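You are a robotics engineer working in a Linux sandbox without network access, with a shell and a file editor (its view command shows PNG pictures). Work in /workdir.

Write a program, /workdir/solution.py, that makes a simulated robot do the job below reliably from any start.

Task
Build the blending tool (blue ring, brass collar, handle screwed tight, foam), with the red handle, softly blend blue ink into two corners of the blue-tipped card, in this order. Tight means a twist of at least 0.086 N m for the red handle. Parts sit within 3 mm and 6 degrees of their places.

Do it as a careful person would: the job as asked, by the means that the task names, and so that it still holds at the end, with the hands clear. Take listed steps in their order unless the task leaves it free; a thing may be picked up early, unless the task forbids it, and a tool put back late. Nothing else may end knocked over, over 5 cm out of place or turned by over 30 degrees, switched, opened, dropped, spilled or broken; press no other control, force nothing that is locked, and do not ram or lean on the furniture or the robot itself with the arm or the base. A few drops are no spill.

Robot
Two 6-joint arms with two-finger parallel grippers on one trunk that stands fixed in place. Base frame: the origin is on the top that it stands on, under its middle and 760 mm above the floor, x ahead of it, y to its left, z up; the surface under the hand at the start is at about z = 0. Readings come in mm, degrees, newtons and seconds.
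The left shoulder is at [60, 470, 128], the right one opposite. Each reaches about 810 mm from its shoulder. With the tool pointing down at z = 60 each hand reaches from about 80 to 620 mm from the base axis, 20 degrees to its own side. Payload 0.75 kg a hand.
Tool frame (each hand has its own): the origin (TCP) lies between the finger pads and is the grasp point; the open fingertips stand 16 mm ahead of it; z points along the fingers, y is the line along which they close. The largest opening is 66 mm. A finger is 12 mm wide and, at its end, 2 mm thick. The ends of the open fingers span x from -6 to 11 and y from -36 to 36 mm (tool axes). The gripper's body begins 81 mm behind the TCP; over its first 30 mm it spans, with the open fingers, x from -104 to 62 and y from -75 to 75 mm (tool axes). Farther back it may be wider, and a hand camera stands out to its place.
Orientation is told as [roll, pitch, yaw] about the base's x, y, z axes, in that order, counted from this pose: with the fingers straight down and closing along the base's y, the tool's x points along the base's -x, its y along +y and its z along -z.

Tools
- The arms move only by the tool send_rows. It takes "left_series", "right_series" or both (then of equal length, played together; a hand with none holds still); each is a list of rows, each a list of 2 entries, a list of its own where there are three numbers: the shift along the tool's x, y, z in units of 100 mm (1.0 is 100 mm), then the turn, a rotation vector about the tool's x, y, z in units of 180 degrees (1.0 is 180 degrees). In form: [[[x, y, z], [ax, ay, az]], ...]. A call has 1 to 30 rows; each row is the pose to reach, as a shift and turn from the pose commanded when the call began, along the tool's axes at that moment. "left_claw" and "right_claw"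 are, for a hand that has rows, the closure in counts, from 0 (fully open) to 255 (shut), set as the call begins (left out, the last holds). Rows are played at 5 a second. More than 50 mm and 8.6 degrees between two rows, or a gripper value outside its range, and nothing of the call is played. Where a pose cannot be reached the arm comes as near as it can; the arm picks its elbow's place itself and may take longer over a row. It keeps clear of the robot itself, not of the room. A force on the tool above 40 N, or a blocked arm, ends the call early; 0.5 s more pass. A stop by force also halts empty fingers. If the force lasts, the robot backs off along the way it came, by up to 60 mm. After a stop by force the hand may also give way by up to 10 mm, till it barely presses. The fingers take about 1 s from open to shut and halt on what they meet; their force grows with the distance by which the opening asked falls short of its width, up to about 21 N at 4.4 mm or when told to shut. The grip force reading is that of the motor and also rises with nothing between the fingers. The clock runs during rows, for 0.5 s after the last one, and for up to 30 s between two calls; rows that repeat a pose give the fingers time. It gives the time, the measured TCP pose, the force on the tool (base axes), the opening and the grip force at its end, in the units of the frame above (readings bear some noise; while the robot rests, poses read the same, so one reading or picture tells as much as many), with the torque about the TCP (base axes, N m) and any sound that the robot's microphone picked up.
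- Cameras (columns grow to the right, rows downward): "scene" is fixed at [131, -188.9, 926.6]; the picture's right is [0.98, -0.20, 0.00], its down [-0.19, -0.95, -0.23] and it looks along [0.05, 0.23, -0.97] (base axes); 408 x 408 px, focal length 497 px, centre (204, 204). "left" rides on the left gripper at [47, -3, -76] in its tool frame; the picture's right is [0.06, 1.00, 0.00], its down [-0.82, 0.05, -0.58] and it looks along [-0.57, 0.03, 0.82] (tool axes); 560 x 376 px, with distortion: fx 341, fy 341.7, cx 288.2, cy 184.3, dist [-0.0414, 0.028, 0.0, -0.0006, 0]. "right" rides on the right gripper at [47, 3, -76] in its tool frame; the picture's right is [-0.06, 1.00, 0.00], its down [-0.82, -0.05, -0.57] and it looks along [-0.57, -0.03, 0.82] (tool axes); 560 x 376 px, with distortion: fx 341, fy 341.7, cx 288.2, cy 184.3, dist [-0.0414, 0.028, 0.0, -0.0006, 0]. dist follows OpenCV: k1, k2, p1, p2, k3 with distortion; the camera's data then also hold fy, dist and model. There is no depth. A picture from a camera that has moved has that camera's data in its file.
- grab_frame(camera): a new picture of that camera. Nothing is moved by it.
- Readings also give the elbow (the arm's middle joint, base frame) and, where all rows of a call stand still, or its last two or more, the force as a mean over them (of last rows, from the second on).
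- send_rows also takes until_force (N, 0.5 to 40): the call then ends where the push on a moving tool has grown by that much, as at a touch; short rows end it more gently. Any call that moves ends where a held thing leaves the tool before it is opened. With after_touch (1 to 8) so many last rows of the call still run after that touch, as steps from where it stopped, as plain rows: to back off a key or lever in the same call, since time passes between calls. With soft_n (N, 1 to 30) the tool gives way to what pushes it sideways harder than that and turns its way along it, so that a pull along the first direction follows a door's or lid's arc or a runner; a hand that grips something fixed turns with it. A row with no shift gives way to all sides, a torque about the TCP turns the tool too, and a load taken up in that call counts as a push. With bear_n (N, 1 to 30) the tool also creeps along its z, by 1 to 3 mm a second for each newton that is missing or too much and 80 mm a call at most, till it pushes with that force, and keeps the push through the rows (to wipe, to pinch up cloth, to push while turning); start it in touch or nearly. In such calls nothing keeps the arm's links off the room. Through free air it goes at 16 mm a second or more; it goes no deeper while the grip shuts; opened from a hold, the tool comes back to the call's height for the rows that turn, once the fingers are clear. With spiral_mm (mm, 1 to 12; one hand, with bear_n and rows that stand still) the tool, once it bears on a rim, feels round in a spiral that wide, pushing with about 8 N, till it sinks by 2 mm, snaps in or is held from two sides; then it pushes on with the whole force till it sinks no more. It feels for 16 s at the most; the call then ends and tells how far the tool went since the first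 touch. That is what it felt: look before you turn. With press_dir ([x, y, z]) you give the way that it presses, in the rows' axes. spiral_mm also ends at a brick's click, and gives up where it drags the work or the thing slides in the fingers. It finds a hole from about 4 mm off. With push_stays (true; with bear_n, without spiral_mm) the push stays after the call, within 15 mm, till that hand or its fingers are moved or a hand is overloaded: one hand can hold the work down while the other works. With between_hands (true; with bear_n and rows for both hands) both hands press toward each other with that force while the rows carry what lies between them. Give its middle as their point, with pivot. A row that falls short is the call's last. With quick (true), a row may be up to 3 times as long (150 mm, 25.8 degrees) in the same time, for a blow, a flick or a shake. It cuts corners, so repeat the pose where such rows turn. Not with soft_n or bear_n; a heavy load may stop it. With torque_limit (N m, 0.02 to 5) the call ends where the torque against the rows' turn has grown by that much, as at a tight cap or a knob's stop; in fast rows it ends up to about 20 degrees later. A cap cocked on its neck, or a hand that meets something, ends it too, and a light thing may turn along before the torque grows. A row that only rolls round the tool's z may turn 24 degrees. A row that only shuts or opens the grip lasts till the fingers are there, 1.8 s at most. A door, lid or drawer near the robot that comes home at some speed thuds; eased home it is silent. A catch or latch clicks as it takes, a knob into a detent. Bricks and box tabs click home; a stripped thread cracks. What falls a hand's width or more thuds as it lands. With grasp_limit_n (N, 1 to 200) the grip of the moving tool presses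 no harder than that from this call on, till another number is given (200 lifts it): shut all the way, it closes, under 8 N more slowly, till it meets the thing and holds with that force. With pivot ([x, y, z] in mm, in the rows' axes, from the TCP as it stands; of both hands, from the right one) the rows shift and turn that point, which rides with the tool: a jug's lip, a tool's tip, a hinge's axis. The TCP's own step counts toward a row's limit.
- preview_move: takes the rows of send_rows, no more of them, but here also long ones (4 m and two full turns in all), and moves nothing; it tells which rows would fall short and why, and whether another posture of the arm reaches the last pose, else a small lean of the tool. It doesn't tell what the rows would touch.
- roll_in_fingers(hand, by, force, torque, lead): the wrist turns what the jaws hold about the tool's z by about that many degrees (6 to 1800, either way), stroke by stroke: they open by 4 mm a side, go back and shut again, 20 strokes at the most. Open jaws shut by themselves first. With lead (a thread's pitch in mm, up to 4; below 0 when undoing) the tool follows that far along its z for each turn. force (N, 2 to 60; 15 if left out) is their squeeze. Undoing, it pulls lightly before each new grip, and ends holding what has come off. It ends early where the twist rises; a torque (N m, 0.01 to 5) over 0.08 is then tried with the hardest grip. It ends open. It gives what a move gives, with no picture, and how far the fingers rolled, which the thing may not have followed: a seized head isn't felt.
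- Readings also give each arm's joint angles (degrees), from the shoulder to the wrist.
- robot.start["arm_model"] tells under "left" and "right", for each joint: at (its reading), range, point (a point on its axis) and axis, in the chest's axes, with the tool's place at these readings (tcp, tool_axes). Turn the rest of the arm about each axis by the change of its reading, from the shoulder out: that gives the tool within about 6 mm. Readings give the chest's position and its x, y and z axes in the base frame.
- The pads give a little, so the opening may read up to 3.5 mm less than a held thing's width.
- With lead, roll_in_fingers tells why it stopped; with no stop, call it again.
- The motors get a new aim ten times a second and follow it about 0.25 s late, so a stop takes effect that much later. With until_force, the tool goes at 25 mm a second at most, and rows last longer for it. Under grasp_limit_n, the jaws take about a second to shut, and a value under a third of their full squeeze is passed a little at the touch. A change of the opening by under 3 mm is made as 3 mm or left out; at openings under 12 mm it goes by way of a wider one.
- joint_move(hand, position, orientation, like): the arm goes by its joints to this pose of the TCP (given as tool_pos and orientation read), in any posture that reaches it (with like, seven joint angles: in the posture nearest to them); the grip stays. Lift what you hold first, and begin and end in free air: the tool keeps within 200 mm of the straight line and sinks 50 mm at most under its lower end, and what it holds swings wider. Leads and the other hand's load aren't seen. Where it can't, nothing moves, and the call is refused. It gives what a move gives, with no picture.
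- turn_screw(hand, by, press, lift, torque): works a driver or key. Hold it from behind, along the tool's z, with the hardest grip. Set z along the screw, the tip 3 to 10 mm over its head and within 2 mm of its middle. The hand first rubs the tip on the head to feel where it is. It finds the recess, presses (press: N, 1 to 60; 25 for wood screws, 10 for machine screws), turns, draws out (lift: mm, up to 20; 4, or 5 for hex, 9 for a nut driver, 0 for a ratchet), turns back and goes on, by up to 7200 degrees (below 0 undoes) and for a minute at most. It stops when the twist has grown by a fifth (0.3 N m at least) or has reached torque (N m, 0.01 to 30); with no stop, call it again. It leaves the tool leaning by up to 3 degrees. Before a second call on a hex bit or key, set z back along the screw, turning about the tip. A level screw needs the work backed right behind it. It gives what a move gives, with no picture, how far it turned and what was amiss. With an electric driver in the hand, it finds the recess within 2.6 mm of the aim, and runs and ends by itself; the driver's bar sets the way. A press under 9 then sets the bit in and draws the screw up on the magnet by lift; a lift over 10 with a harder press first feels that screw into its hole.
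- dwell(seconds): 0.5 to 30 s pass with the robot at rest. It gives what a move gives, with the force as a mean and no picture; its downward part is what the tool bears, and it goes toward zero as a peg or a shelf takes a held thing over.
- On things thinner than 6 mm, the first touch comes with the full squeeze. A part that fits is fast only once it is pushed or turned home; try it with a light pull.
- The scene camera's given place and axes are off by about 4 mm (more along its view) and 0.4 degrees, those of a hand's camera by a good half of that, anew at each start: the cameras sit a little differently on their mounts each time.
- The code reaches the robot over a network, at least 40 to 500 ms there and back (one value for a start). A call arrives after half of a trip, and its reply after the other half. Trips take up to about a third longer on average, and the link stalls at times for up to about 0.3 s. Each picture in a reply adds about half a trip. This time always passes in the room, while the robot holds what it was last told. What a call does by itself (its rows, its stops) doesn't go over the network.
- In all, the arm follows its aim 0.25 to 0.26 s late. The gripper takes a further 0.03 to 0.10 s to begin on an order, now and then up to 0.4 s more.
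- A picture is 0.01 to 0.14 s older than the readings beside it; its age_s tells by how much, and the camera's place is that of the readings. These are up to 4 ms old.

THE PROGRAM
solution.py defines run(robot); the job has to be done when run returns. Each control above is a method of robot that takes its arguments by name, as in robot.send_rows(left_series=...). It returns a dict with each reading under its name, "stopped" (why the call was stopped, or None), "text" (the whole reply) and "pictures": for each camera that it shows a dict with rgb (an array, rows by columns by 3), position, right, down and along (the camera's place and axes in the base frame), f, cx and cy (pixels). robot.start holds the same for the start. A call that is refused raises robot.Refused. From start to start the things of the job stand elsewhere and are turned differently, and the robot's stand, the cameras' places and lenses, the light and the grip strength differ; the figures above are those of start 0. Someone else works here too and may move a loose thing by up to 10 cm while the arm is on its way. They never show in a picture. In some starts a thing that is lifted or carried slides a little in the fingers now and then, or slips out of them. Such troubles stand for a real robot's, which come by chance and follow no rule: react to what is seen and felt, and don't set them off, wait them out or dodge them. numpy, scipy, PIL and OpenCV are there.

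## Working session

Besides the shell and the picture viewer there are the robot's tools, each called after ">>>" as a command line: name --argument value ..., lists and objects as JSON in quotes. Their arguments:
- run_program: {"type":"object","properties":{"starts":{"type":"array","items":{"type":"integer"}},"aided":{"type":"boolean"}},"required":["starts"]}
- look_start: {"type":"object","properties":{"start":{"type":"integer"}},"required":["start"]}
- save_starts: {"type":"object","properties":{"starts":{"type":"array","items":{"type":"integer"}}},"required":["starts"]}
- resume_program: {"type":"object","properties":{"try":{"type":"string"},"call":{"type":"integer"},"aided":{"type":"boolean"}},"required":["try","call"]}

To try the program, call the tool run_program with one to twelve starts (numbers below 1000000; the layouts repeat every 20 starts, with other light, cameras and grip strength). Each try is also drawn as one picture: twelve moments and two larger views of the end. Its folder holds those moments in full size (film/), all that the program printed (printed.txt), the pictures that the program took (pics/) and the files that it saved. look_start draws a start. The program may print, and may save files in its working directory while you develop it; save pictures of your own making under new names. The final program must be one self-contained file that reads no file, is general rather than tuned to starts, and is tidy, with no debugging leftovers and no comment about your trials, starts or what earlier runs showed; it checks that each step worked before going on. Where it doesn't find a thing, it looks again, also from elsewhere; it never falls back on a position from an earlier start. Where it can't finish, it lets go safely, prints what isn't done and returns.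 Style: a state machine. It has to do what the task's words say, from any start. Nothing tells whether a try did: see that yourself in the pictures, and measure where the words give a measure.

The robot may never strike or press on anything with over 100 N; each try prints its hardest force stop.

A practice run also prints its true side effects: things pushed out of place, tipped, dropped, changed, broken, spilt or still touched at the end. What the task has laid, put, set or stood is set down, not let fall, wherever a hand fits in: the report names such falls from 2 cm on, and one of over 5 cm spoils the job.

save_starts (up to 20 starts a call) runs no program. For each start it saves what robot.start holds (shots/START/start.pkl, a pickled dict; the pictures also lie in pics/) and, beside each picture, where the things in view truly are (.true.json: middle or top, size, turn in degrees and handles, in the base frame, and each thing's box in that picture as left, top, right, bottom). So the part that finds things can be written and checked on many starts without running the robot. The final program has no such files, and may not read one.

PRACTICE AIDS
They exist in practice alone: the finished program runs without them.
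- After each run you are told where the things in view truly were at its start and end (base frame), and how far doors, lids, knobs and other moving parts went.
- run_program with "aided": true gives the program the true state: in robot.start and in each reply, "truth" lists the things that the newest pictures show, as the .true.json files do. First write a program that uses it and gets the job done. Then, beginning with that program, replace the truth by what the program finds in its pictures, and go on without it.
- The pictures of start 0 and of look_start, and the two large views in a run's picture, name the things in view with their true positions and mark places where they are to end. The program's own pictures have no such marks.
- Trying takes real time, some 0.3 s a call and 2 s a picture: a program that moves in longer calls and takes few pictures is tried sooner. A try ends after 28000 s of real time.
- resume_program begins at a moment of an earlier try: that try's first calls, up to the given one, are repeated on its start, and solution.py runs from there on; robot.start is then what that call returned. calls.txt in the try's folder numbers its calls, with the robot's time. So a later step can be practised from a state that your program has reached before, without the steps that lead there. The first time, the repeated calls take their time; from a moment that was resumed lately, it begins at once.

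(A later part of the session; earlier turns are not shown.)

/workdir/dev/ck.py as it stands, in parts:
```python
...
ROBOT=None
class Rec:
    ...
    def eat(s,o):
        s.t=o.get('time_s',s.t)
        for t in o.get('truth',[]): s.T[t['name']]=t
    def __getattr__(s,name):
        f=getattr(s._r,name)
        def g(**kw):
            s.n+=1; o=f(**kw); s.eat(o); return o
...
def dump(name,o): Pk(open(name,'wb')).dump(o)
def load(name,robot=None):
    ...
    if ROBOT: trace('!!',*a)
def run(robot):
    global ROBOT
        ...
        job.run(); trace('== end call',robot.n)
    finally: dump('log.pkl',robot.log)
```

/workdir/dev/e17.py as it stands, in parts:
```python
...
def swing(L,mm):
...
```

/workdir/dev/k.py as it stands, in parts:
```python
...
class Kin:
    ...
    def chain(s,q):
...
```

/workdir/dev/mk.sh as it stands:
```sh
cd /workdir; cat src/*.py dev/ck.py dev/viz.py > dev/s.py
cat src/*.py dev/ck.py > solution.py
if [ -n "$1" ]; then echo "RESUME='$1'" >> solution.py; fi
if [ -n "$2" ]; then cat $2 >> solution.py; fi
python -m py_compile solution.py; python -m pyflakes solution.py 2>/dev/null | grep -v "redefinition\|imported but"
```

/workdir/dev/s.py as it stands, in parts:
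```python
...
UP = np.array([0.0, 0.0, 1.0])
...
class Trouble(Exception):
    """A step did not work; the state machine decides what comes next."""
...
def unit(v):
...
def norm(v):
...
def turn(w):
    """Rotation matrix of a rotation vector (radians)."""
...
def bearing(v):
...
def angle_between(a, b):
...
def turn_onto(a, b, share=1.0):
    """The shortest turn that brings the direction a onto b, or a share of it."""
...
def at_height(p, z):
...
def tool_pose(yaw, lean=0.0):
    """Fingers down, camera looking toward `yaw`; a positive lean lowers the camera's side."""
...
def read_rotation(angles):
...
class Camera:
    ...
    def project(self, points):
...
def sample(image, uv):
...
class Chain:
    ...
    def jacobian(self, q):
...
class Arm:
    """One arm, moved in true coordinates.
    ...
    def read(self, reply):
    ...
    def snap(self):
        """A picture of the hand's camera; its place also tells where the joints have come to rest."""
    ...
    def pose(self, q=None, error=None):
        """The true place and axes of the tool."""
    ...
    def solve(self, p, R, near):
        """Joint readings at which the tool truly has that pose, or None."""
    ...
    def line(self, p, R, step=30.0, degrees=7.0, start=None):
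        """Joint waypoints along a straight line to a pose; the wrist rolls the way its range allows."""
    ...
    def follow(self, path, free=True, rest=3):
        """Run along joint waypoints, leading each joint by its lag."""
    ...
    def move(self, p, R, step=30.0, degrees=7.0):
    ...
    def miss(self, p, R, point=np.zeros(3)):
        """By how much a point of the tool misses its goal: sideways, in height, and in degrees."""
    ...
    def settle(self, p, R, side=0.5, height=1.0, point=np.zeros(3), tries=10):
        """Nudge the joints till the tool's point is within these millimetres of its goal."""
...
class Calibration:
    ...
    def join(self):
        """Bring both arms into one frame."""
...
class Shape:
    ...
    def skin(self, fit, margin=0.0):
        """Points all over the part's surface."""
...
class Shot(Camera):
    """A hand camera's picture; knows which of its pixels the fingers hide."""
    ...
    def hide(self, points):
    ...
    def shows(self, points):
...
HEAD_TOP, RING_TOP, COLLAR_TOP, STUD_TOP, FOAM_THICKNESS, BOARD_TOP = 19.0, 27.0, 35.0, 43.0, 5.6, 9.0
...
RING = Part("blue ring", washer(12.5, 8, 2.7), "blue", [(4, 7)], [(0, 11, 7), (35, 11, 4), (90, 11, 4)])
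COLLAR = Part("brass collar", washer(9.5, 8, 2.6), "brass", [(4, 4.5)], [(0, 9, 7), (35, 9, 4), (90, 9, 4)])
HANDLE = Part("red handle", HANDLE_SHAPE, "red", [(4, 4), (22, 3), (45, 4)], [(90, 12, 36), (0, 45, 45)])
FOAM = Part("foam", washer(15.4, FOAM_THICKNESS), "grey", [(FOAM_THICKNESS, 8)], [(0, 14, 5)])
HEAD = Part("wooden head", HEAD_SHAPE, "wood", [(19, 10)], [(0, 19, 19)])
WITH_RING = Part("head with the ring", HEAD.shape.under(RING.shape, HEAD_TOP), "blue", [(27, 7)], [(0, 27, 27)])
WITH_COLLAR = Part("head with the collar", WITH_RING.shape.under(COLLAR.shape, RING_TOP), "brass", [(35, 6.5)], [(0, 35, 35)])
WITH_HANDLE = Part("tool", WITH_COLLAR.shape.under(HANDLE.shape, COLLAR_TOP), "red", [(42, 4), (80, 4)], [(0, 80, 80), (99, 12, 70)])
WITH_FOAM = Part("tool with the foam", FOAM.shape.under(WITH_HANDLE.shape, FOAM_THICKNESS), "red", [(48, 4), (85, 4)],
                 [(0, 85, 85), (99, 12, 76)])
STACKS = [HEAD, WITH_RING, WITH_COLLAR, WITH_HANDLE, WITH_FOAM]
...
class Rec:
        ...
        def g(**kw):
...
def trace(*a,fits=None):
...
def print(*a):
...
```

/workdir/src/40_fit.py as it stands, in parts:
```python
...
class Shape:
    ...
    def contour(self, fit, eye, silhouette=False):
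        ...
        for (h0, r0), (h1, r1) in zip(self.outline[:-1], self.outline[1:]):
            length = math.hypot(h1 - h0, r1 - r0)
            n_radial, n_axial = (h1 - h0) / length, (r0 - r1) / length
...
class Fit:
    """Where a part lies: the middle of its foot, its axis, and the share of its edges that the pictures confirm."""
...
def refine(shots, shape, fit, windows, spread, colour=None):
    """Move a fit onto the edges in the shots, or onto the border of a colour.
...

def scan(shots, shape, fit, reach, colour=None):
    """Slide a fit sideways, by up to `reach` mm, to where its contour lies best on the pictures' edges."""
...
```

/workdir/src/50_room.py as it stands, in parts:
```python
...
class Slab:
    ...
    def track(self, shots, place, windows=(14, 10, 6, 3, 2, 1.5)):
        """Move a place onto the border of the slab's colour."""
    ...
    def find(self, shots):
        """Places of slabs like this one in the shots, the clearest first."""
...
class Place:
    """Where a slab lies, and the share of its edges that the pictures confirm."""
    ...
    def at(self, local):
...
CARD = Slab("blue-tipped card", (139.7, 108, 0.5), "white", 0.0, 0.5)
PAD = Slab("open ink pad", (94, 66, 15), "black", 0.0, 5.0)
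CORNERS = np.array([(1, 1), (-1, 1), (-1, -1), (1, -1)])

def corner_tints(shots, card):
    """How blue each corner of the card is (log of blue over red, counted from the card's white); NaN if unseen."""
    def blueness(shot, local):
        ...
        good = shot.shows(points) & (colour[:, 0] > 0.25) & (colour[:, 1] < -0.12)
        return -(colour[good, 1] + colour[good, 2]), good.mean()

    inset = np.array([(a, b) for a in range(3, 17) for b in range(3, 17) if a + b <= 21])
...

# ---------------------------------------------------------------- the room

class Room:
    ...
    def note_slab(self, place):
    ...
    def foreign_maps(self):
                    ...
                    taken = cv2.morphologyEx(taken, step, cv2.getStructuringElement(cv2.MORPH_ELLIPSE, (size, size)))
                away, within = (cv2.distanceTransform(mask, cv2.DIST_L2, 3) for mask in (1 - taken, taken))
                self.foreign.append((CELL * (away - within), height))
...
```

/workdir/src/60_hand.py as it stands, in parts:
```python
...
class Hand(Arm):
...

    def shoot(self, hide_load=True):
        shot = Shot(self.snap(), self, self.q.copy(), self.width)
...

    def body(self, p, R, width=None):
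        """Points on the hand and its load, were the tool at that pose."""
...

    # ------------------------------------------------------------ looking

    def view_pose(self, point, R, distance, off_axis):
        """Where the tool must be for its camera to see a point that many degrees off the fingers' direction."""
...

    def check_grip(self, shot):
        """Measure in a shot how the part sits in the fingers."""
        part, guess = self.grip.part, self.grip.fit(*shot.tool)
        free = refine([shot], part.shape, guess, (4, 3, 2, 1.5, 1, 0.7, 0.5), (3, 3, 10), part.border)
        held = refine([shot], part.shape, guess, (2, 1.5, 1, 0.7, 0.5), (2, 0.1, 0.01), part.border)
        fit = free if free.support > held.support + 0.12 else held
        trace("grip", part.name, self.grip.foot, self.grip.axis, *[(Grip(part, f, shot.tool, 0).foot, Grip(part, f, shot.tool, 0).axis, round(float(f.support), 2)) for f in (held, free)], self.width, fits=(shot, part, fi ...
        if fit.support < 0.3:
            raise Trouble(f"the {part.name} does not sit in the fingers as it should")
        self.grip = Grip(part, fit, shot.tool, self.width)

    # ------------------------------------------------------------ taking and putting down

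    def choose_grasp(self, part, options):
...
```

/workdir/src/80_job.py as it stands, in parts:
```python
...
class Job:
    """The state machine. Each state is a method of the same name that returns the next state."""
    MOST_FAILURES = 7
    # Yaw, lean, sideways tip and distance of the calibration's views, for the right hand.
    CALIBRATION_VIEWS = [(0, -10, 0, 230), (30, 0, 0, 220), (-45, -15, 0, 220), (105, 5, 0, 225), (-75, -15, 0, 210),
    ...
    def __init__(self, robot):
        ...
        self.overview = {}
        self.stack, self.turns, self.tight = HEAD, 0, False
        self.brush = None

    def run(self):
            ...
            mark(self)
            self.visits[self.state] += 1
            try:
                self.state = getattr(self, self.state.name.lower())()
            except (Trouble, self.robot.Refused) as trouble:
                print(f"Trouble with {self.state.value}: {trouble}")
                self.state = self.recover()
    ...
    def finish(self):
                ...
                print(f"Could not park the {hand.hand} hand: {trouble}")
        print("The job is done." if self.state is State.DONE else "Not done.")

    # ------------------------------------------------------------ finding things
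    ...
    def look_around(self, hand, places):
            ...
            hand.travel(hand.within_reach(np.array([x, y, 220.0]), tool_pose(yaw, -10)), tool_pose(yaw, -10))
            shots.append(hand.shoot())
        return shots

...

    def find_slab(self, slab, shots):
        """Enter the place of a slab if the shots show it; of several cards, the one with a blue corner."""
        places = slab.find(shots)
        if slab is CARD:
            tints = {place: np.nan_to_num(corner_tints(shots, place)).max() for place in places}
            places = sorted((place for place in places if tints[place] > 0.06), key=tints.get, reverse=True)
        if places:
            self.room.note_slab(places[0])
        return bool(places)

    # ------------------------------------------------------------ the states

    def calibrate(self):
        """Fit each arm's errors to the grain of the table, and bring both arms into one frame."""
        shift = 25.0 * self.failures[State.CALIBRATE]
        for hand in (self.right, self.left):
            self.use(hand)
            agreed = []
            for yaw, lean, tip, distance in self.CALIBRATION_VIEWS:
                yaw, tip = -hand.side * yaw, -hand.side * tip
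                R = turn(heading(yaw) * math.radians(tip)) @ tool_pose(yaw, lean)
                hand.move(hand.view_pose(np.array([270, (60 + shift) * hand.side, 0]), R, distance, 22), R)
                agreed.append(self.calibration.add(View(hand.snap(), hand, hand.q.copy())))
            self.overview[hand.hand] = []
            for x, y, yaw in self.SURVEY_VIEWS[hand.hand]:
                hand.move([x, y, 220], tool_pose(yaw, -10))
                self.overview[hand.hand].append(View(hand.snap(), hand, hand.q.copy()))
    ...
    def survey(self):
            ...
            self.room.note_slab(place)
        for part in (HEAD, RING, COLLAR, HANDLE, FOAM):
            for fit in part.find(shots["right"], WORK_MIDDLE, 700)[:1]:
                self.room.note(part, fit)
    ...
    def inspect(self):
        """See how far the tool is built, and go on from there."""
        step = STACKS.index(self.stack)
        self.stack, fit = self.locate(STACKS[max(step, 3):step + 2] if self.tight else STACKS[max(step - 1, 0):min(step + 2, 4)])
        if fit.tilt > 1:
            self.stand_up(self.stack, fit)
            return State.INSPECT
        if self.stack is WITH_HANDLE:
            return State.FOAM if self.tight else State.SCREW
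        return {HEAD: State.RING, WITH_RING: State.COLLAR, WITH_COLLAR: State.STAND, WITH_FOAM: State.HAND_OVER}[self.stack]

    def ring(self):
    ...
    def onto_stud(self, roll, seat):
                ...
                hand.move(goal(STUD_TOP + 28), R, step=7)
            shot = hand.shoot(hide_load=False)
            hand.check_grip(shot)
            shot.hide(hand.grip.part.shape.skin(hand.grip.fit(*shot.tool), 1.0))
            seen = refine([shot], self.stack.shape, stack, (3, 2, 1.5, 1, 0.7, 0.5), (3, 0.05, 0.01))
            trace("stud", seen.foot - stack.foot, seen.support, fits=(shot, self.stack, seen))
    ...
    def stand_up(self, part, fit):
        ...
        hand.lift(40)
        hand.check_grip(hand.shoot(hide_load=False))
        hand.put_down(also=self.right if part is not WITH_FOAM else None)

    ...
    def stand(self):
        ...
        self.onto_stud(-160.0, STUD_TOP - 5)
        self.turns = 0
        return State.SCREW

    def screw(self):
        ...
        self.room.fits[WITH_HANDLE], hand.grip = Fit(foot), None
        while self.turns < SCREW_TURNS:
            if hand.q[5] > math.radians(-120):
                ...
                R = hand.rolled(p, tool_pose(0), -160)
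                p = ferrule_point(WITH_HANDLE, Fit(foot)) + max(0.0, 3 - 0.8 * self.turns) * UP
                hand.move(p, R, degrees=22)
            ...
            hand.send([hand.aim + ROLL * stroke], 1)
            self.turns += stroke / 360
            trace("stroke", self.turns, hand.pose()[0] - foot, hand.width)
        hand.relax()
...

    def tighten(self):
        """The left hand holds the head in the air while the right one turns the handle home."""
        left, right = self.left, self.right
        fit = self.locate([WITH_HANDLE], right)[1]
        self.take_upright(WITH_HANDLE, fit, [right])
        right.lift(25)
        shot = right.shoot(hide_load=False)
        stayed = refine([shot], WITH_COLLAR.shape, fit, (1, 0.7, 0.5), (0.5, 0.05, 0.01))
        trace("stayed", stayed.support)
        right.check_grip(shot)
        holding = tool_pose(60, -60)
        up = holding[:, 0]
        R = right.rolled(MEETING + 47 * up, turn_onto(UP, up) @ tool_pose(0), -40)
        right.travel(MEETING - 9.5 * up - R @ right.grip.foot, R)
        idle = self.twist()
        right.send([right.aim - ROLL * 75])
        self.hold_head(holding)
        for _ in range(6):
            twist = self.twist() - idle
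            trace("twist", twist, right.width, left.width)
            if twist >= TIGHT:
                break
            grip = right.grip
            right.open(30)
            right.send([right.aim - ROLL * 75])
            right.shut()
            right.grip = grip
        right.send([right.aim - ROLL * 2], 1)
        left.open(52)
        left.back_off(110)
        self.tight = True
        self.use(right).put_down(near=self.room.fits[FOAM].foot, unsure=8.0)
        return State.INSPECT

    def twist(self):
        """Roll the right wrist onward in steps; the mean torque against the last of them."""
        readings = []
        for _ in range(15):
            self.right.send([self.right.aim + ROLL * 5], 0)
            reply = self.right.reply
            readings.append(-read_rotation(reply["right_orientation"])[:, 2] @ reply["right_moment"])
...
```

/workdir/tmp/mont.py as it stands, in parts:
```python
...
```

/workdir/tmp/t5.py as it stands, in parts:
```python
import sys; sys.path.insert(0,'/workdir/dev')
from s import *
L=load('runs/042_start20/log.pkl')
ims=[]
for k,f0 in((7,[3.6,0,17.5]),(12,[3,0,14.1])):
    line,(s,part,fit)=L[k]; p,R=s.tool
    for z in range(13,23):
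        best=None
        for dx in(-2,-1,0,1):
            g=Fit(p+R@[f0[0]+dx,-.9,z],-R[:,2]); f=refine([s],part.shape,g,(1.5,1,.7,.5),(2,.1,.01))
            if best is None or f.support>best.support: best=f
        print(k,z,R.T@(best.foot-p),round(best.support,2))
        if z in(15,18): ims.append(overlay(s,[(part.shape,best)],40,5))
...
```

```bash
cd /workdir && ls runs | tail -22 | tr '\n' ' '; ls runs/037*/pics | tr '\n' ' '
```

```text
(no output)
```

```bash
cd /workdir && python dev/mont.py tmp/v.png 2 1 runs/037_start0/pics/569_left.png runs/037_start0/pics/573_right.png
```

```text
(no output)
```

View /workdir/tmp/v.png

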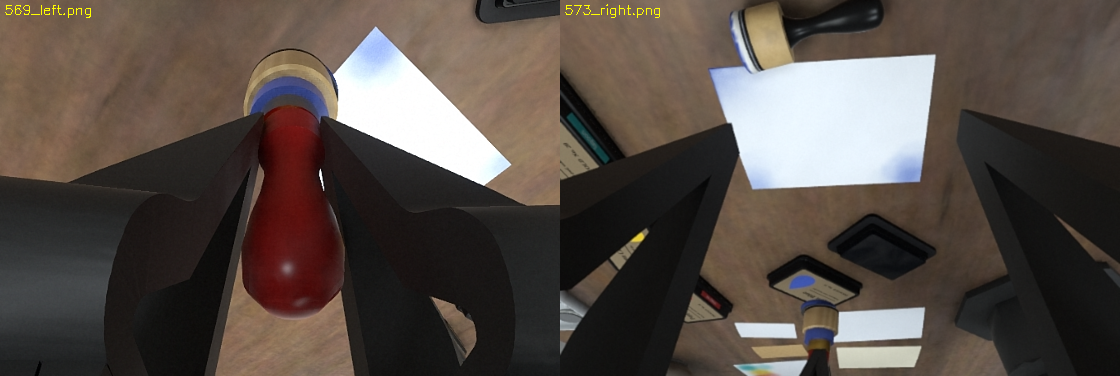

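```bash
cd /workdir && cat > tmp/t6.py <<'EOF'
import cv2,glob,numpy as np
for f in sorted(glob.glob('runs/037_start0/pics/*.png'))+sorted(glob.glob('runs/042_start20/pics/*left.png'))[:14]+sorted(glob.glob('runs/041_start33/pics/*left.png'))[-5:]:
    im=cv2.imread(f).astype(float); g=im.mean(2); w=im[g>200]
    print(f[5:9],f[-13:],'mean %.0f lin %.3f'%(g.mean(),((g/255)**2.2).mean()),'white share %.2f'%(g>200).mean(),np.median(w,0) if len(w) else '')
EOF
python tmp/t6.py; sed -n 1,60p src/30_calib.py | grep -n "def table_colour" -A12; grep -n "def log_colour" -A6 src/30_calib.py
```

```text
037_ /468_left.png mean 60 lin 0.114 white share 0.12 [228. 222. 213.]
037_ /499_left.png mean 64 lin 0.108 white share 0.10 [225. 219. 210.]
037_ /507_left.png mean 67 lin 0.119 white share 0.10 [238. 231. 222.]
037_ /514_left.png mean 67 lin 0.119 white share 0.10 [239. 232. 223.]
037_ /522_left.png mean 68 lin 0.125 white share 0.10 [237. 230. 221.]
037_ /547_left.png mean 65 lin 0.106 white share 0.07 [251. 245. 236.]
037_ /554_left.png mean 69 lin 0.114 white share 0.07 [255. 254. 249.]
037_ /562_left.png mean 67 lin 0.108 white share 0.07 [255. 252. 244.]
037_ /569_left.png mean 74 lin 0.120 white share 0.06 [255. 255. 254.]
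037_ 573_right.png mean 83 lin 0.164 white share 0.13 [250. 240. 229.]
042_ /000_left.png mean 68 lin 0.081 white share 0.01 [202. 205. 200.]
042_ /042_left.png mean 81 lin 0.136 white share 0.09 [230. 234. 229.]
042_ /044_left.png mean 64 lin 0.093 white share 0.00 [199.5 203.5 198.5]
042_ /047_left.png mean 73 lin 0.109 white share 0.08 [218. 221. 216.]
042_ /051_left.png mean 68 lin 0.076 white share 0.01 [222. 228. 224.]
042_ /055_left.png mean 79 lin 0.132 white share 0.11 [220. 223. 218.]
042_ /059_left.png mean 82 lin 0.132 white share 0.10 [209. 215. 211.]
042_ /061_left.png mean 64 lin 0.072 white share 0.00 [202. 205. 199.]
042_ /064_left.png mean 83 lin 0.142 white share 0.06 [215. 219. 213.]
042_ /066_left.png mean 77 lin 0.118 white share 0.06 [236. 240. 234.]
042_ /069_left.png mean 67 lin 0.093 white share 0.07 [218. 221. 216.]
042_ /071_left.png mean 68 lin 0.094 white share 0.04 [235. 238. 232.]
042_ /402_left.png mean 72 lin 0.085 white share 0.03 [200. 208. 206.]
042_ /404_left.png mean 66 lin 0.062 white share 0.00 [200. 209. 207.]
041_ /087_left.png mean 79 lin 0.104 white share 0.01 [192. 219. 232.]
041_ /089_left.png mean 89 lin 0.162 white share 0.05 [255. 247. 245.]
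041_ /092_left.png mean 85 lin 0.137 white share 0.05 [255. 251. 248.]
041_ /094_left.png mean 76 lin 0.117 white share 0.07 [248. 238. 235.]
041_ /097_left.png mean 70 lin 0.098 white share 0.05 [229. 221. 218.]
8:def table_colour(rgb):
9-    """Median log colour of the bare top: brightness, red over green, green over blue."""
10-    c = log_colour(blur(rgb.astype(np.float32), 1.0))[::3, ::3].reshape(-1, 3)
11-    brown = (c[:, 0] > 3.7) & (c[:, 0] < 5.2) & (c[:, 1] > 0.05) & (c[:, 1] < 0.55) & (np.abs(c[:, 2] - 0.22) < 0.28)
12-    return np.median(c[brown], 0) if brown.sum() > 50 else np.array([4.5, 0.25, 0.2])
13-
14-
15-def log_colour(rgb):
16-    g = np.log(rgb + 4.0)
17-    return np.stack([g.mean(-1), g[..., 0] - g[..., 1], g[..., 1] - g[..., 2]], -1)
18-
19-
20-class Grain:
15:def log_colour(rgb):
16-    g = np.log(rgb + 4.0)
17-    return np.stack([g.mean(-1), g[..., 0] - g[..., 1], g[..., 1] - g[..., 2]], -1)
18-
19-
20-class Grain:
21-    """The bare table top in one picture, seen from above and reduced to its fine pattern."""
```

```bash
cd /workdir && python - <<'EOF'
import re
def sub(f,a,b):
    s=open(f).read(); assert s.count(a)==1,(f,a,s.count(a)); open(f,'w').write(s.replace(a,b))
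sub('src/40_fit.py',"length = math.hypot(h1 - h0, r1 - r0)","length = math.hypot(h1 - h0, r1 - r0) + 1e-9")
sub('src/50_room.py',"away, within = (cv2.distanceTransform(mask, cv2.DIST_L2, 3) for mask in (1 - taken, taken))",
 "away, within = (np.minimum(cv2.distanceTransform(mask, cv2.DIST_L2, 3), 500) for mask in (1 - taken, taken))")
sub('src/40_fit.py','''def scan(shots''','''def best_fit(shots, shape, starts, spread, colour=None):
    """The best of the fits that grow from several starts."""
    fits = [refine(shots, shape, start, (2, 1.5, 1, 0.7, 0.5), spread, colour) for start in starts]
    return max(fits, key=lambda fit: fit.support)


def scan(shots''')
s=open('src/60_hand.py').read()
a=s.index('    def check_grip'); b=s.index('        trace("grip"')
s=s[:a]+'''    def check_grip(self, shot):
        """Measure in a shot how the part sits in the fingers; it may have slid, or swung about the fingertips."""
        part, guess, (p, R) = self.grip.part, self.grip.fit(*shot.tool), shot.tool
        tips = p + 13 * R[:, 2]

        def starts(slides, swings):
            return [Fit(tips + Q @ (guess.foot - tips) + R @ (x, 0, z), Q @ guess.axis)
                    for Q in (turn(R[:, 1] * math.radians(swing)) for swing in swings) for x in (-2, 0, 2) for z in slides]

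        held = best_fit([shot], part.shape, starts([0], [0]), (2, 0.1 if part.shape.height > 20 else 2, 0.01), part.border)
        free = best_fit([shot], part.shape, starts([0, 5, 10, 16], [-20, -10, 0, 10, 20]), (3, 3, 10), part.border)
        fit = free if free.support > held.support + 0.12 else held
'''+s[b:]
a=s.index('    def view_pose'); b=s.index('    def check_grip')
s=s[:a]+'''    def view_pose(self, point, R, distance, off_axis, aside=0.0):
        """Where the tool must be for its camera to see a point that many degrees off the fingers' direction."""
        way = R @ unit([-math.tan(math.radians(off_axis)), math.tan(math.radians(aside)), 1])
        return point - distance * way - R @ self.mount[0]

    def views(self, point, distance, off_axis, aside, first_yaw=0):
        """The reachable, free poses from which to look at a point, each with its cost, by their yaw."""
        views = {}
        for yaw in range(first_yaw, first_yaw + 360, 30):
            R = tool_pose(yaw)
            for extra in (0, 25, 50, 80):
                p = self.view_pose(point, R, distance + extra, off_axis, aside)
                points = self.body(p, R)
                if self.room.gap(points) > 10 and points[:, 2].min() > 25:
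                    views[yaw] = self.effort((p, R)) + extra / 40, p, R
                    break
        return {yaw: view for yaw, view in views.items() if view[0] < math.inf}

    def look_at(self, point, height, attempt=0):
        """Shots of a thing of that height from two sides, past what the hand holds; each attempt takes other sides."""
        point, shots, first = at_height(point, 0.4 * height), [], None
        for side in (1, -1):
            distance, off_axis, aside = (235, 17, 24 * side) if self.grip else (165 + height / 2, 24 + height / 10, 0)
            views = (self.views(point, distance + 20 * attempt, off_axis, aside, 10 * attempt)
                     or self.views(point, 280, 20 if self.grip else 48, 1.4 * aside))
            if not views:
                raise Trouble(f"the {self.hand} hand cannot look at {np.round(point)}")
            order = sorted(views, key=lambda yaw: views[yaw][0])
            if first is None:
                yaw = first = order[4 * attempt % len(order)]
            else:
                yaw = min(order, key=lambda yaw: views[yaw][0] - 8 * abs(math.sin(math.radians(yaw - first))) * (not self.grip))
            self.travel(*views[yaw][1:])
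            shots.append(self.shoot())
        return shots

'''+s[b:]
open('src/60_hand.py','w').write(s)

sub('src/50_room.py','''        return -(colour[good, 1] + colour[good, 2]), good.mean()
''','''        return -(colour[good, 1] + colour[good, 2]), good.mean()
''')
s=open('src/50_room.py').read()
a=s.index('def corner_tints'); b=s.index('# ---------------------------------------------------------------- the room')
print(s[a:b])
EOF
```

```text
def corner_tints(shots, card):
    """How blue each corner of the card is (log of blue over red, counted from the card's white); NaN if unseen."""
    def blueness(shot, local):
        points = card.at(local)
        colour = sample(shot.colour, shot.project(points))
        good = shot.shows(points) & (colour[:, 0] > 0.25) & (colour[:, 1] < -0.12)
        return -(colour[good, 1] + colour[good, 2]), good.mean()

    inset = np.array([(a, b) for a in range(3, 17) for b in range(3, 17) if a + b <= 21])
    middle = np.array([(a, b) for a in range(-66, 67, 4) for b in range(-50, 51, 4)])
    tints = np.full((len(shots), 4), np.nan)
    for row, shot in zip(tints, shots):
        white, share = blueness(shot, middle)
        for k, corner in enumerate(CORNERS if share > 0.25 else []):
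            blue, share = blueness(shot, corner * (CARD.half - inset))
            if share > 0.7:
                row[k] = blue.mean() - np.percentile(white, 35)
    return np.array([max((tint for tint in column if tint == tint), default=np.nan) for column in tints.T])
```

```bash
cd /workdir && cat > tmp/ed.py <<'EOF'
def sub(f,a,b):
    f='/workdir/'+f; s=open(f).read(); assert s.count(a)==1,(f,a,s.count(a)); open(f,'w').write(s.replace(a,b))
def between(f,a,b,new):
    f='/workdir/'+f; s=open(f).read(); assert s.count(a)==1,(f,a,s.count(a)); i=s.index(a); j=s.index(b,i+1) if b else len(s); open(f,'w').write(s[:i]+new+s[j:])
EOF
cat > src/75_patch.py <<'EOF'


# ---------------------------------------------------------------- blending

class Patch:
    """The ink on one corner of the card."""
    WANTED = 0.36

    def __init__(self, index):
        self.index, self.tint, self.spots = index, 0.0, 0

    def frame(self, card):
        """The corner's tip and the way into the card."""
        return card.at(CORNERS[self.index] * CARD.half), -unit(CORNERS[self.index] @ card.axes)

    def next_spot(self, card):
        """The next of a series of spots that cover a fan evenly, more densely toward the tip."""
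        u, v = (self.spots * 0.7548777 + 0.5) % 1, (self.spots * 0.5698403 + 0.5) % 1
        self.spots += 1
        tip, inward = self.frame(card)
        depth = -4 + 33 * u ** 1.3
        return tip + depth * inward + (2 * v - 1) * (6 + 0.8 * max(depth, 0)) * np.cross(UP, inward)
EOF
python - <<'EOF'
import sys; sys.path.insert(0,'tmp')
from ed import *
between('src/50_room.py','def corner_tints','# ---------------------------------------------------------------- the room','''def corner_tints(shots, card):
    """How blue each corner of the card is (log of blue over red, counted from the card's white); NaN if unseen."""
    def paper(shot, local):
        """The blueness of the points that show paper, their share, and the share of those that are overexposed."""
        points = card.at(local)
        colour, red = sample(shot.colour, shot.project(points)), sample(shot.image, shot.project(points))[:, 0]
        good = shot.shows(points) & (colour[:, 0] > 0.25) & (colour[:, 1] < -0.12)
        return -(colour[good, 1] + colour[good, 2]), good.mean(), (red[good] > 250).sum() / max(good.sum(), 1)

    inset = np.array([(a, b) for a in range(3, 17) for b in range(3, 17) if a + b <= 21])
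    middle = np.array([(a, b) for a in range(-66, 67, 4) for b in range(-50, 51, 4)])
    tints = np.full((len(shots), 4), np.nan)
    for row, shot in zip(tints, shots):
        white, share, overexposed = paper(shot, middle)
        for k, corner in enumerate(CORNERS if share > 0.25 else []):
            blue, share, _ = paper(shot, corner * (CARD.half - inset))
            if share > 0.7:
                row[k] = (blue.mean() - np.percentile(white, 35)) * (1 + 0.25 * overexposed)
    return np.array([max((tint for tint in column if tint == tint), default=np.nan) for column in tints.T])


''')
between('src/60_hand.py','    def shoot(','    def body','''    def plain_shot(self):
        return Shot(self.snap(), self, self.q.copy(), self.width)

    def shoot(self):
        """A shot of the room; it also tells how a held part sits, which is then masked out."""
        shot = self.plain_shot()
        if self.grip:
            self.check_grip(shot)
            shot.hide(self.grip.part.shape.skin(self.grip.fit(*shot.tool), 1.0))
        return shot

''')
sub('src/60_hand.py','''    # ------------------------------------------------------------ looking
''','''    def tap(self, p, R):
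        """Come down till the load touches near that pose, and rise again at once."""
        self.travel(p + 35 * UP, R)
        self.move(p + 12 * UP, R, step=5)
        self.move(p + 9 * UP, R)
        rows = [[[0, 0, depth / 100], [0, 0, 0]] for depth in [*range(1, 21), -15, -30, -30]]
        self.read(self.robot.send_rows(**{self.hand + "_series": rows}, until_force=3, after_touch=3))
        trace("tap", self.reply["stopped"], self.pose()[0][2] - p[2])
        self.aim = self.q + self.lag.mean(0)
        self.move(p + 45 * UP, R, step=10)

    def brush(self, spots, R, depth):
        """Short strokes that land and leave on the move, along the closing line, where the load cannot swing."""
        self.travel(spots[0] + 30 * UP, R)
        for height in (18, 12, 7):
            self.move(spots[0] + height * UP, R, step=6)
        trace("brush", depth, np.array(self.miss(spots[0] + 7 * UP, R)))
        for k, p in enumerate(spots):
            way = R[:, 1] * (-1) ** k
            path = self.line(p - 7 * way + 7 * UP, R, step=8)
            for along, up in ((-6, 3), (-4, -depth), (0, -depth), (4, -depth), (6, 3), (7, 7)):
                path.append(self.solve(p + along * way + up * UP, R, path[-1]))
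            self.follow(path, free=False, rest=1)
        self.lift(30)

    # ------------------------------------------------------------ looking
''')
J='src/80_job.py'
sub(J,'''        self.stack, self.turns, self.tight = HEAD, 0, False
        self.brush = None
''','''        self.stack, self.tight = HEAD, False
        self.patches, self.firm_grip, self.depth, self.rounds_since_ink = None, None, 1.5, math.inf
''')
sub(J,'''            self.visits[self.state] += 1
            try:
''','''            self.visits[self.state] += 1
            try:
                if self.visits[self.state] > self.MOST_VISITS:
                    raise Trouble("it makes no headway")
''')
sub(J,"    MOST_FAILURES = 7\n","    MOST_FAILURES, MOST_VISITS = 7, 45\n")
sub(J,'''        print("The job is done." if self.state is State.DONE else "Not done.")
''','''        step = STACKS.index(self.stack)
        steps = {"the blue ring": step >= 1, "the brass collar": step >= 2, "the red handle, screwed tight": self.tight,
                 "the foam": step >= 4, "two blended corners": self.patches == [],
                 "standing the tool on the table": self.state is State.DONE}
        missing = [name for name, done in steps.items() if not done]
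        print("Not done: " + "; ".join(missing) if missing else "The job is done.")
''')
between(J,'    def find_slab','    # ------------------------------------------------------------ the states','''    def find_slab(self, slab, shots):
        """Enter the place of a slab if the shots show it; of several cards, the one with a blue corner."""
        places = slab.find(shots)
        if slab is CARD:
            tints = {place: np.nan_to_num(corner_tints(shots, place)).max() for place in places}
            places = sorted((place for place in places if tints[place] > 0.06), key=tints.get, reverse=True)
        if places:
            place, before = places[0], self.room.places.get(slab, places[0])
            self.room.note_slab(Place(slab, place.centre, place.yaw + 180 * (place.axes[0] @ before.axes[0] < 0)))
        return bool(places)

    def watch(self, slab, point):
        """Shots of the card or the pad around a point; None if it had gone and was found elsewhere."""
        shots = self.use(self.left).look_at(point, 0)
        place = slab.track(shots, self.room.places[slab])
        trace("watch", slab.name, place.centre, place.yaw, place.support, fits=(shots, slab, place))
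        if place.support > 0.5:
            self.room.note_slab(place)
            return shots
        for views in (self.SURVEY_VIEWS, self.WIDER_VIEWS):
            shots += self.look_around(self.left, views["left"])
            if self.find_slab(slab, shots):
                return None
        raise Trouble(f"the {slab.name} is not to be found")

''')
sub(J,'STACKS[max(step, 3):step + 2] if self.tight','STACKS[3:] if self.tight')
sub(J,'''        return {HEAD: State.RING, WITH_RING: State.COLLAR, WITH_COLLAR: State.STAND, WITH_FOAM: State.HAND_OVER}[self.stack]
''','''        if self.stack is WITH_FOAM:
            return State.DONE if self.patches == [] else State.HAND_OVER
        return {HEAD: State.RING, WITH_RING: State.COLLAR, WITH_COLLAR: State.STAND}[self.stack]
''')
sub(J,'''            shot = hand.shoot(hide_load=False)
            hand.check_grip(shot)
            shot.hide(hand.grip.part.shape.skin(hand.grip.fit(*shot.tool), 1.0))
            seen = refine([shot], self.stack.shape''','''            shot = hand.shoot()
            seen = refine([shot], self.stack.shape''')
sub(J,'''        hand.check_grip(hand.shoot(hide_load=False))
        hand.put_down(also''','''        hand.shoot()
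        hand.put_down(also''')
sub(J,"        self.turns = 0\n","")
sub(J,'''        while self.turns < SCREW_TURNS:''','''        turns = 0.0
        while turns < SCREW_TURNS:''')
sub(J,'3 - 0.8 * self.turns','3 - 0.8 * turns'); sub(J,'self.turns += stroke','turns += stroke'); sub(J,'"stroke", self.turns','"stroke", turns')
between(J,'    def tighten(self)',None,'''    def tighten(self):
        """The left hand holds the head in the air while the right one turns the handle home."""
        left, right = self.left, self.right
        fit = self.locate([WITH_HANDLE], right)[1]
        self.take_upright(WITH_HANDLE, fit, [right])
        right.lift(25)
        stayed = refine([right.plain_shot()], WITH_COLLAR.shape, fit, (1, 0.7, 0.5), (0.5, 0.05, 0.01))
        trace("stayed", stayed.support)
        if stayed.support > 0.5:
            self.stack, self.room.fits[WITH_COLLAR] = WITH_COLLAR, stayed
            right.grip = Grip(HANDLE, Fit(right.grip.fit(*right.pose()).at(COLLAR_TOP)), right.pose(), right.width)
            raise Trouble("the handle's thread has not caught")
        right.shoot()
        holding = tool_pose(60, -60)
        up = holding[:, 0]
        R = right.rolled(MEETING + 47 * up, turn_onto(UP, up) @ tool_pose(0), -40)
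        right.travel(MEETING - 9.5 * up - R @ right.grip.foot, R)
        idle = np.mean(self.twists(math.inf)[5:])
        right.send([right.aim - ROLL * 75])
        self.hold_head(holding)
        for _ in range(5):
            start = right.aim.copy()
            twist = np.convolve(self.twists(idle + 2 * TIGHT), np.ones(4) / 4, "valid").max() - idle
            trace("twist", twist, right.width, left.width)
            self.tight = twist >= 1.25 * TIGHT
            if self.tight:
                break
            grip = right.grip
            right.open(30)
            right.send([start])
            right.shut()
            right.grip = grip
        right.send([right.aim - ROLL * 2], 1)
        left.open(52)
        left.back_off(110)
        right.shoot()
        self.use(right).put_down(near=self.room.fits[FOAM].foot if FOAM in self.room.fits else WORK_MIDDLE, unsure=5.0)
        if not self.tight:
            raise Trouble("the twist does not rise")
        return State.INSPECT

    def twists(self, enough):
        """Roll the right wrist onward in steps, till the torque against them is enough; the torque at each."""
        readings = []
        while len(readings) < 4 or (len(readings) < 15 and np.mean(readings[-4:]) < enough):
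            self.right.send([self.right.aim + ROLL * 5], 0)
            reply = self.right.reply
            readings.append(-read_rotation(reply["right_orientation"])[:, 2] @ reply["right_moment"])
        trace(np.array(readings))
        return readings

    def hold_head(self, R):
        """Close the left fingers on the head of the tool that hangs in the right hand."""
        left, shots = self.left, []
        left.open(52)
        left.travel(MEETING + R @ [15, 0, -110], R)
        shots.append(left.shoot())
        left.move(MEETING + R @ [0, 0, -55], R)
        shots.append(left.shoot())
        guess = self.right.grip.fit(*self.right.pose())
        starts = [Fit(guess.at(-slid) + aside * R[:, 1], guess.axis) for slid in np.arange(-4, 24, 1.5) for aside in (-3, 0, 3)]
        fit = best_fit(shots, WITH_COLLAR.shape, starts, (5, 5, 3))
        trace("head seen", R.T @ (fit.foot - guess.foot), R.T @ fit.axis, fit.support, fits=(shots, WITH_COLLAR, fit))
        if fit.support < 0.45:
            raise Trouble("the head does not hang under the handle")
        R = turn_onto(R[:, 0], fit.axis) @ R
        p = fit.at(9.5) - R @ [3, 0, 8]
        for place in (p - 25 * R[:, 2], p):
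            left.move(place, R, step=10)
            left.settle(place, R, 0.7, 0.8, tries=5)
        left.shut()
        trace("head held", np.array(left.miss(p, R)), left.width)
        if not 27 < left.width < 32:
            raise Trouble("the left fingers did not close on the head as they should")

    def foam(self):
        """Press the head onto the foam disc, which clings to it."""
        hand, tool = self.right, self.room.fits[WITH_HANDLE]
        disc = self.locate([FOAM], hand)[1]
        self.take_upright(WITH_HANDLE, tool, [hand])
        hand.lift(20)
        R = self.stud_axes(disc, math.degrees(hand.q[5]))
        for _ in range(3):
            def goal(height):
                return disc.at(FOAM_THICKNESS + height) - R @ hand.grip.foot
            hand.travel(goal(40), R)
            shot = hand.shoot()
            seen = refine([shot], FOAM.shape, disc, (3, 2, 1.5, 1, 0.7, 0.5), (1, 0.05, 0.01))
            trace("foam seen", seen.foot - disc.foot, seen.support, fits=(shot, FOAM, seen))
            if seen.support > 0.25 and norm(seen.foot - disc.foot) < 2:
                break
            disc = self.locate([FOAM], hand)[1]
        else:
            raise Trouble("the foam is not under the head")
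        R = hand.grip.upright(R)
        hand.move(goal(10), R, step=8)
        hand.move(goal(3), R, step=3)
        hand.settle(goal(3), R, 0.5, 1.5, hand.grip.foot)
        touched = hand.sink(goal(-8), R)
        trace("foam touch", touched, np.array(hand.miss(goal(0), R, hand.grip.foot)))
        hand.follow([hand.solve(hand.pose()[0] - 6 * UP, R, hand.q)], free=False)
        hand.lift(30)
        del self.room.fits[FOAM]
        hand.grip = Grip(WITH_FOAM, Fit(hand.grip.fit(*hand.pose()).at(-FOAM_THICKNESS)), hand.pose(), hand.width)
        self.stack = WITH_FOAM
        hand.put_down(near=MEETING, also=self.left)
        return State.INSPECT

    def hand_over(self):
        """The left hand, which reaches the pad and the card, takes the finished tool."""
        hand = self.take_upright(WITH_FOAM, self.room.fits[WITH_FOAM], (self.left, self.right))
        hand.lift(20)
        hand.shoot()
        if hand is self.right:
            hand.put_down(near=MEETING, also=self.left)
            return State.INSPECT
        self.firm_grip = hand.grip
        return State.INK if self.rounds_since_ink == math.inf else State.BLEND

    def check_firm_grip(self):
        grip, firm = self.left.grip, self.firm_grip
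        if abs(grip.foot[2] - firm.foot[2]) > 3.5 or angle_between(grip.axis, firm.axis) > 7 or grip.width < firm.width - 1:
            raise Trouble("the tool has slid in the fingers")

    def brush_axes(self, point):
        """The left tool's axes at a point, with the closing line across the way from the shoulder."""
        return self.left.grip.upright(tool_pose(bearing(point - self.left.shoulder)))

    def ink(self):
        """Tap the foam on the pad: twice when it is fresh, later once."""
        hand = self.left
        if self.watch(PAD, self.room.places[PAD].centre) is None:
            return State.INK
        self.check_firm_grip()
        middle = at_height(self.room.places[PAD].centre, PAD.height)
        R = self.brush_axes(middle)
        for _ in range(2 if self.rounds_since_ink == math.inf else 1):
            hand.tap(middle - R @ hand.grip.foot, R)
        self.rounds_since_ink = 0
        return State.BLEND

    def choose_patches(self):
        """The two blank corners with the most room around them."""
        hand, card = self.left, self.room.places[CARD]
        scored = []
        for patch in (Patch(index) for index in range(4) if index != self.blue_corner):
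            tip = patch.frame(card)[0]
            R = self.brush_axes(tip)
            p = tip - R @ hand.grip.foot
            scored.append((self.room.ease(hand.body(p, R), enough=20) - hand.effort((p, R)), patch))
        trace("corners", [(round(score, 1), patch.frame(card)[0]) for score, patch in scored])
        return [patch for _, patch in sorted(scored, key=lambda entry: -entry[0])[:2]]

    def blend(self):
        """Look at the corner in work; if it is not blue enough yet, give it a round of light strokes."""
        hand = self.left
        self.patches = self.patches or self.choose_patches()
        patch = self.patches[0]
        tip, inward = patch.frame(self.room.places[CARD])
        shots = self.watch(CARD, tip + 30 * inward)
        if shots is None:
            return State.BLEND
        self.check_firm_grip()
        card = self.room.places[CARD]
        tint = corner_tints(shots, card)[patch.index]
        trace("tint", patch.index, tint, [round(float(corner_tints([s], card)[patch.index]), 2) for s in shots], self.rounds_since_ink)
        if np.isnan(tint):
            raise Trouble("the card's corner is not to be seen")
        gain, patch.tint = tint - patch.tint, tint
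        if tint >= Patch.WANTED:
            self.patches.pop(0)
            return State.BLEND if self.patches else State.PUT_AWAY
        if patch.spots and self.rounds_since_ink:
            if gain < 0.045 and self.rounds_since_ink > 1:
                return State.INK
            self.depth = np.clip(self.depth + 0.8 * (gain < 0.045) - 0.7 * (gain > 0.11), 0.5, 4.5)
        R, spots = self.brush_axes(tip), []
        for _ in range(40):
            p = patch.next_spot(card) - R @ hand.grip.foot
            if min(self.room.gap(hand.body(p + along * R[:, 1], R)) for along in (-7, 7)) > 1:
                spots.append(p)
            if len(spots) == 6:
                break
        else:
            raise Trouble("there is no room to brush the card's corner")
        hand.brush(spots, R, self.depth)
        self.rounds_since_ink += 1
        return State.BLEND

    def put_away(self):
        self.left.put_down(near=MEETING)
        return State.INSPECT


WORK_MIDDLE, MEETING = np.array([270.0, -100.0, 0.0]), np.array([290.0, -10.0, 140.0])
SCREW_TURNS, TIGHT = 5.2, 0.086


def run(robot):
    Job(robot).run()
''')
sub(J,'''        for part in (HEAD, RING, COLLAR, HANDLE, FOAM):
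''','''        self.blue_corner = np.nanargmax(corner_tints(shots["left"], self.room.places[CARD]))
        for part in (HEAD, RING, COLLAR, HANDLE, FOAM):
''')
sub(J,"        self.stack, self.tight = HEAD, False\n","        self.stack, self.tight, self.blue_corner = HEAD, False, None\n")
# dev logging
sub('dev/ck.py','''def run(robot):''','''import sys
MOVES=[]
_send=Arm.send
def send_logged(a,aims,rest=3,**o):
    q0=a.q.copy()
    try: _send(a,aims,rest,**o)
    finally:
        f=sys._getframe(1); names=[]
        while f and len(names)<6: names.append(f.f_code.co_name); f=f.f_back
        r=a.reply; MOVES.append(dict(n=ROBOT and ROBOT.n,hand=a.hand,by=[n for n in names if n!='send'],q0=q0,aims=np.array(aims[-3:]),rest=rest,q=a.q.copy(),lag=a.lag.copy(),pose=a.pose(),J=a.chain.jacobian(a.q),F=r.get(a.hand+'_ft_force'),w=a.width,load=a.grip and a.grip.part.name))
Arm.send=send_logged
def run(robot):''')
sub('dev/ck.py',"    finally: dump('log.pkl',robot.log)","    finally: dump('log.pkl',robot.log); pickle.dump(MOVES,open('moves.pkl','wb'))")
sub('dev/ck.py',"        for t in o.get('truth',[]): s.T[t['name']]=t","        for t in o.get('truth',[]): s.T[t['name']]=t\n        for l in o.get('text','').split('\\n'):\n            if ('sound' in l or 'heard' in l) and 'none' not in l.lower(): trace('SOUND',s.n,l[:150])")
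EOF
sh dev/mk.sh; python -c "import solution"; python - <<'EOF'
import pickle
d=pickle.load(open('/workdir/shots/0/start.pkl','rb')); print(d['text'][-600:] if 'text' in d else d.keys())
EOF
```

```text
[0.6, 0.4, 0.0]
left_ft_force: [-0.8, 0.1, 0.5]
left_moment: [-0.01, 0.0, -0.02]
left_width: 66.1
left_grasp_force: 0.0
left_joint angles: [56.3, 46.8, 0.0, 18.7, 0.0, 115.2, 56.3]
left_elbow: [204.0, 254.0, 290.1]
right_tool_pos: [319.8, -314.5, 332.5]
right_orientation: [-0.3, 0.4, 0.0]
right_ft_force: [-0.4, 0.0, 0.2]
right_moment: [0.01, -0.04, 0.02]
right_width: 66.1
right_grasp_force: 0.1
right_joint angles: [30.9, -7.2, 0.0, 78.0, 0.0, 109.8, 30.8]
right_elbow: [77.9, -459.0, 433.0]
chest position: [-0.1, 0.1, 127.8]
chest axes: [[1.0, -0.0002, 0.0], [0.0002, 1.0, 0.0], [0.0, 0.0, 1.0]]
```

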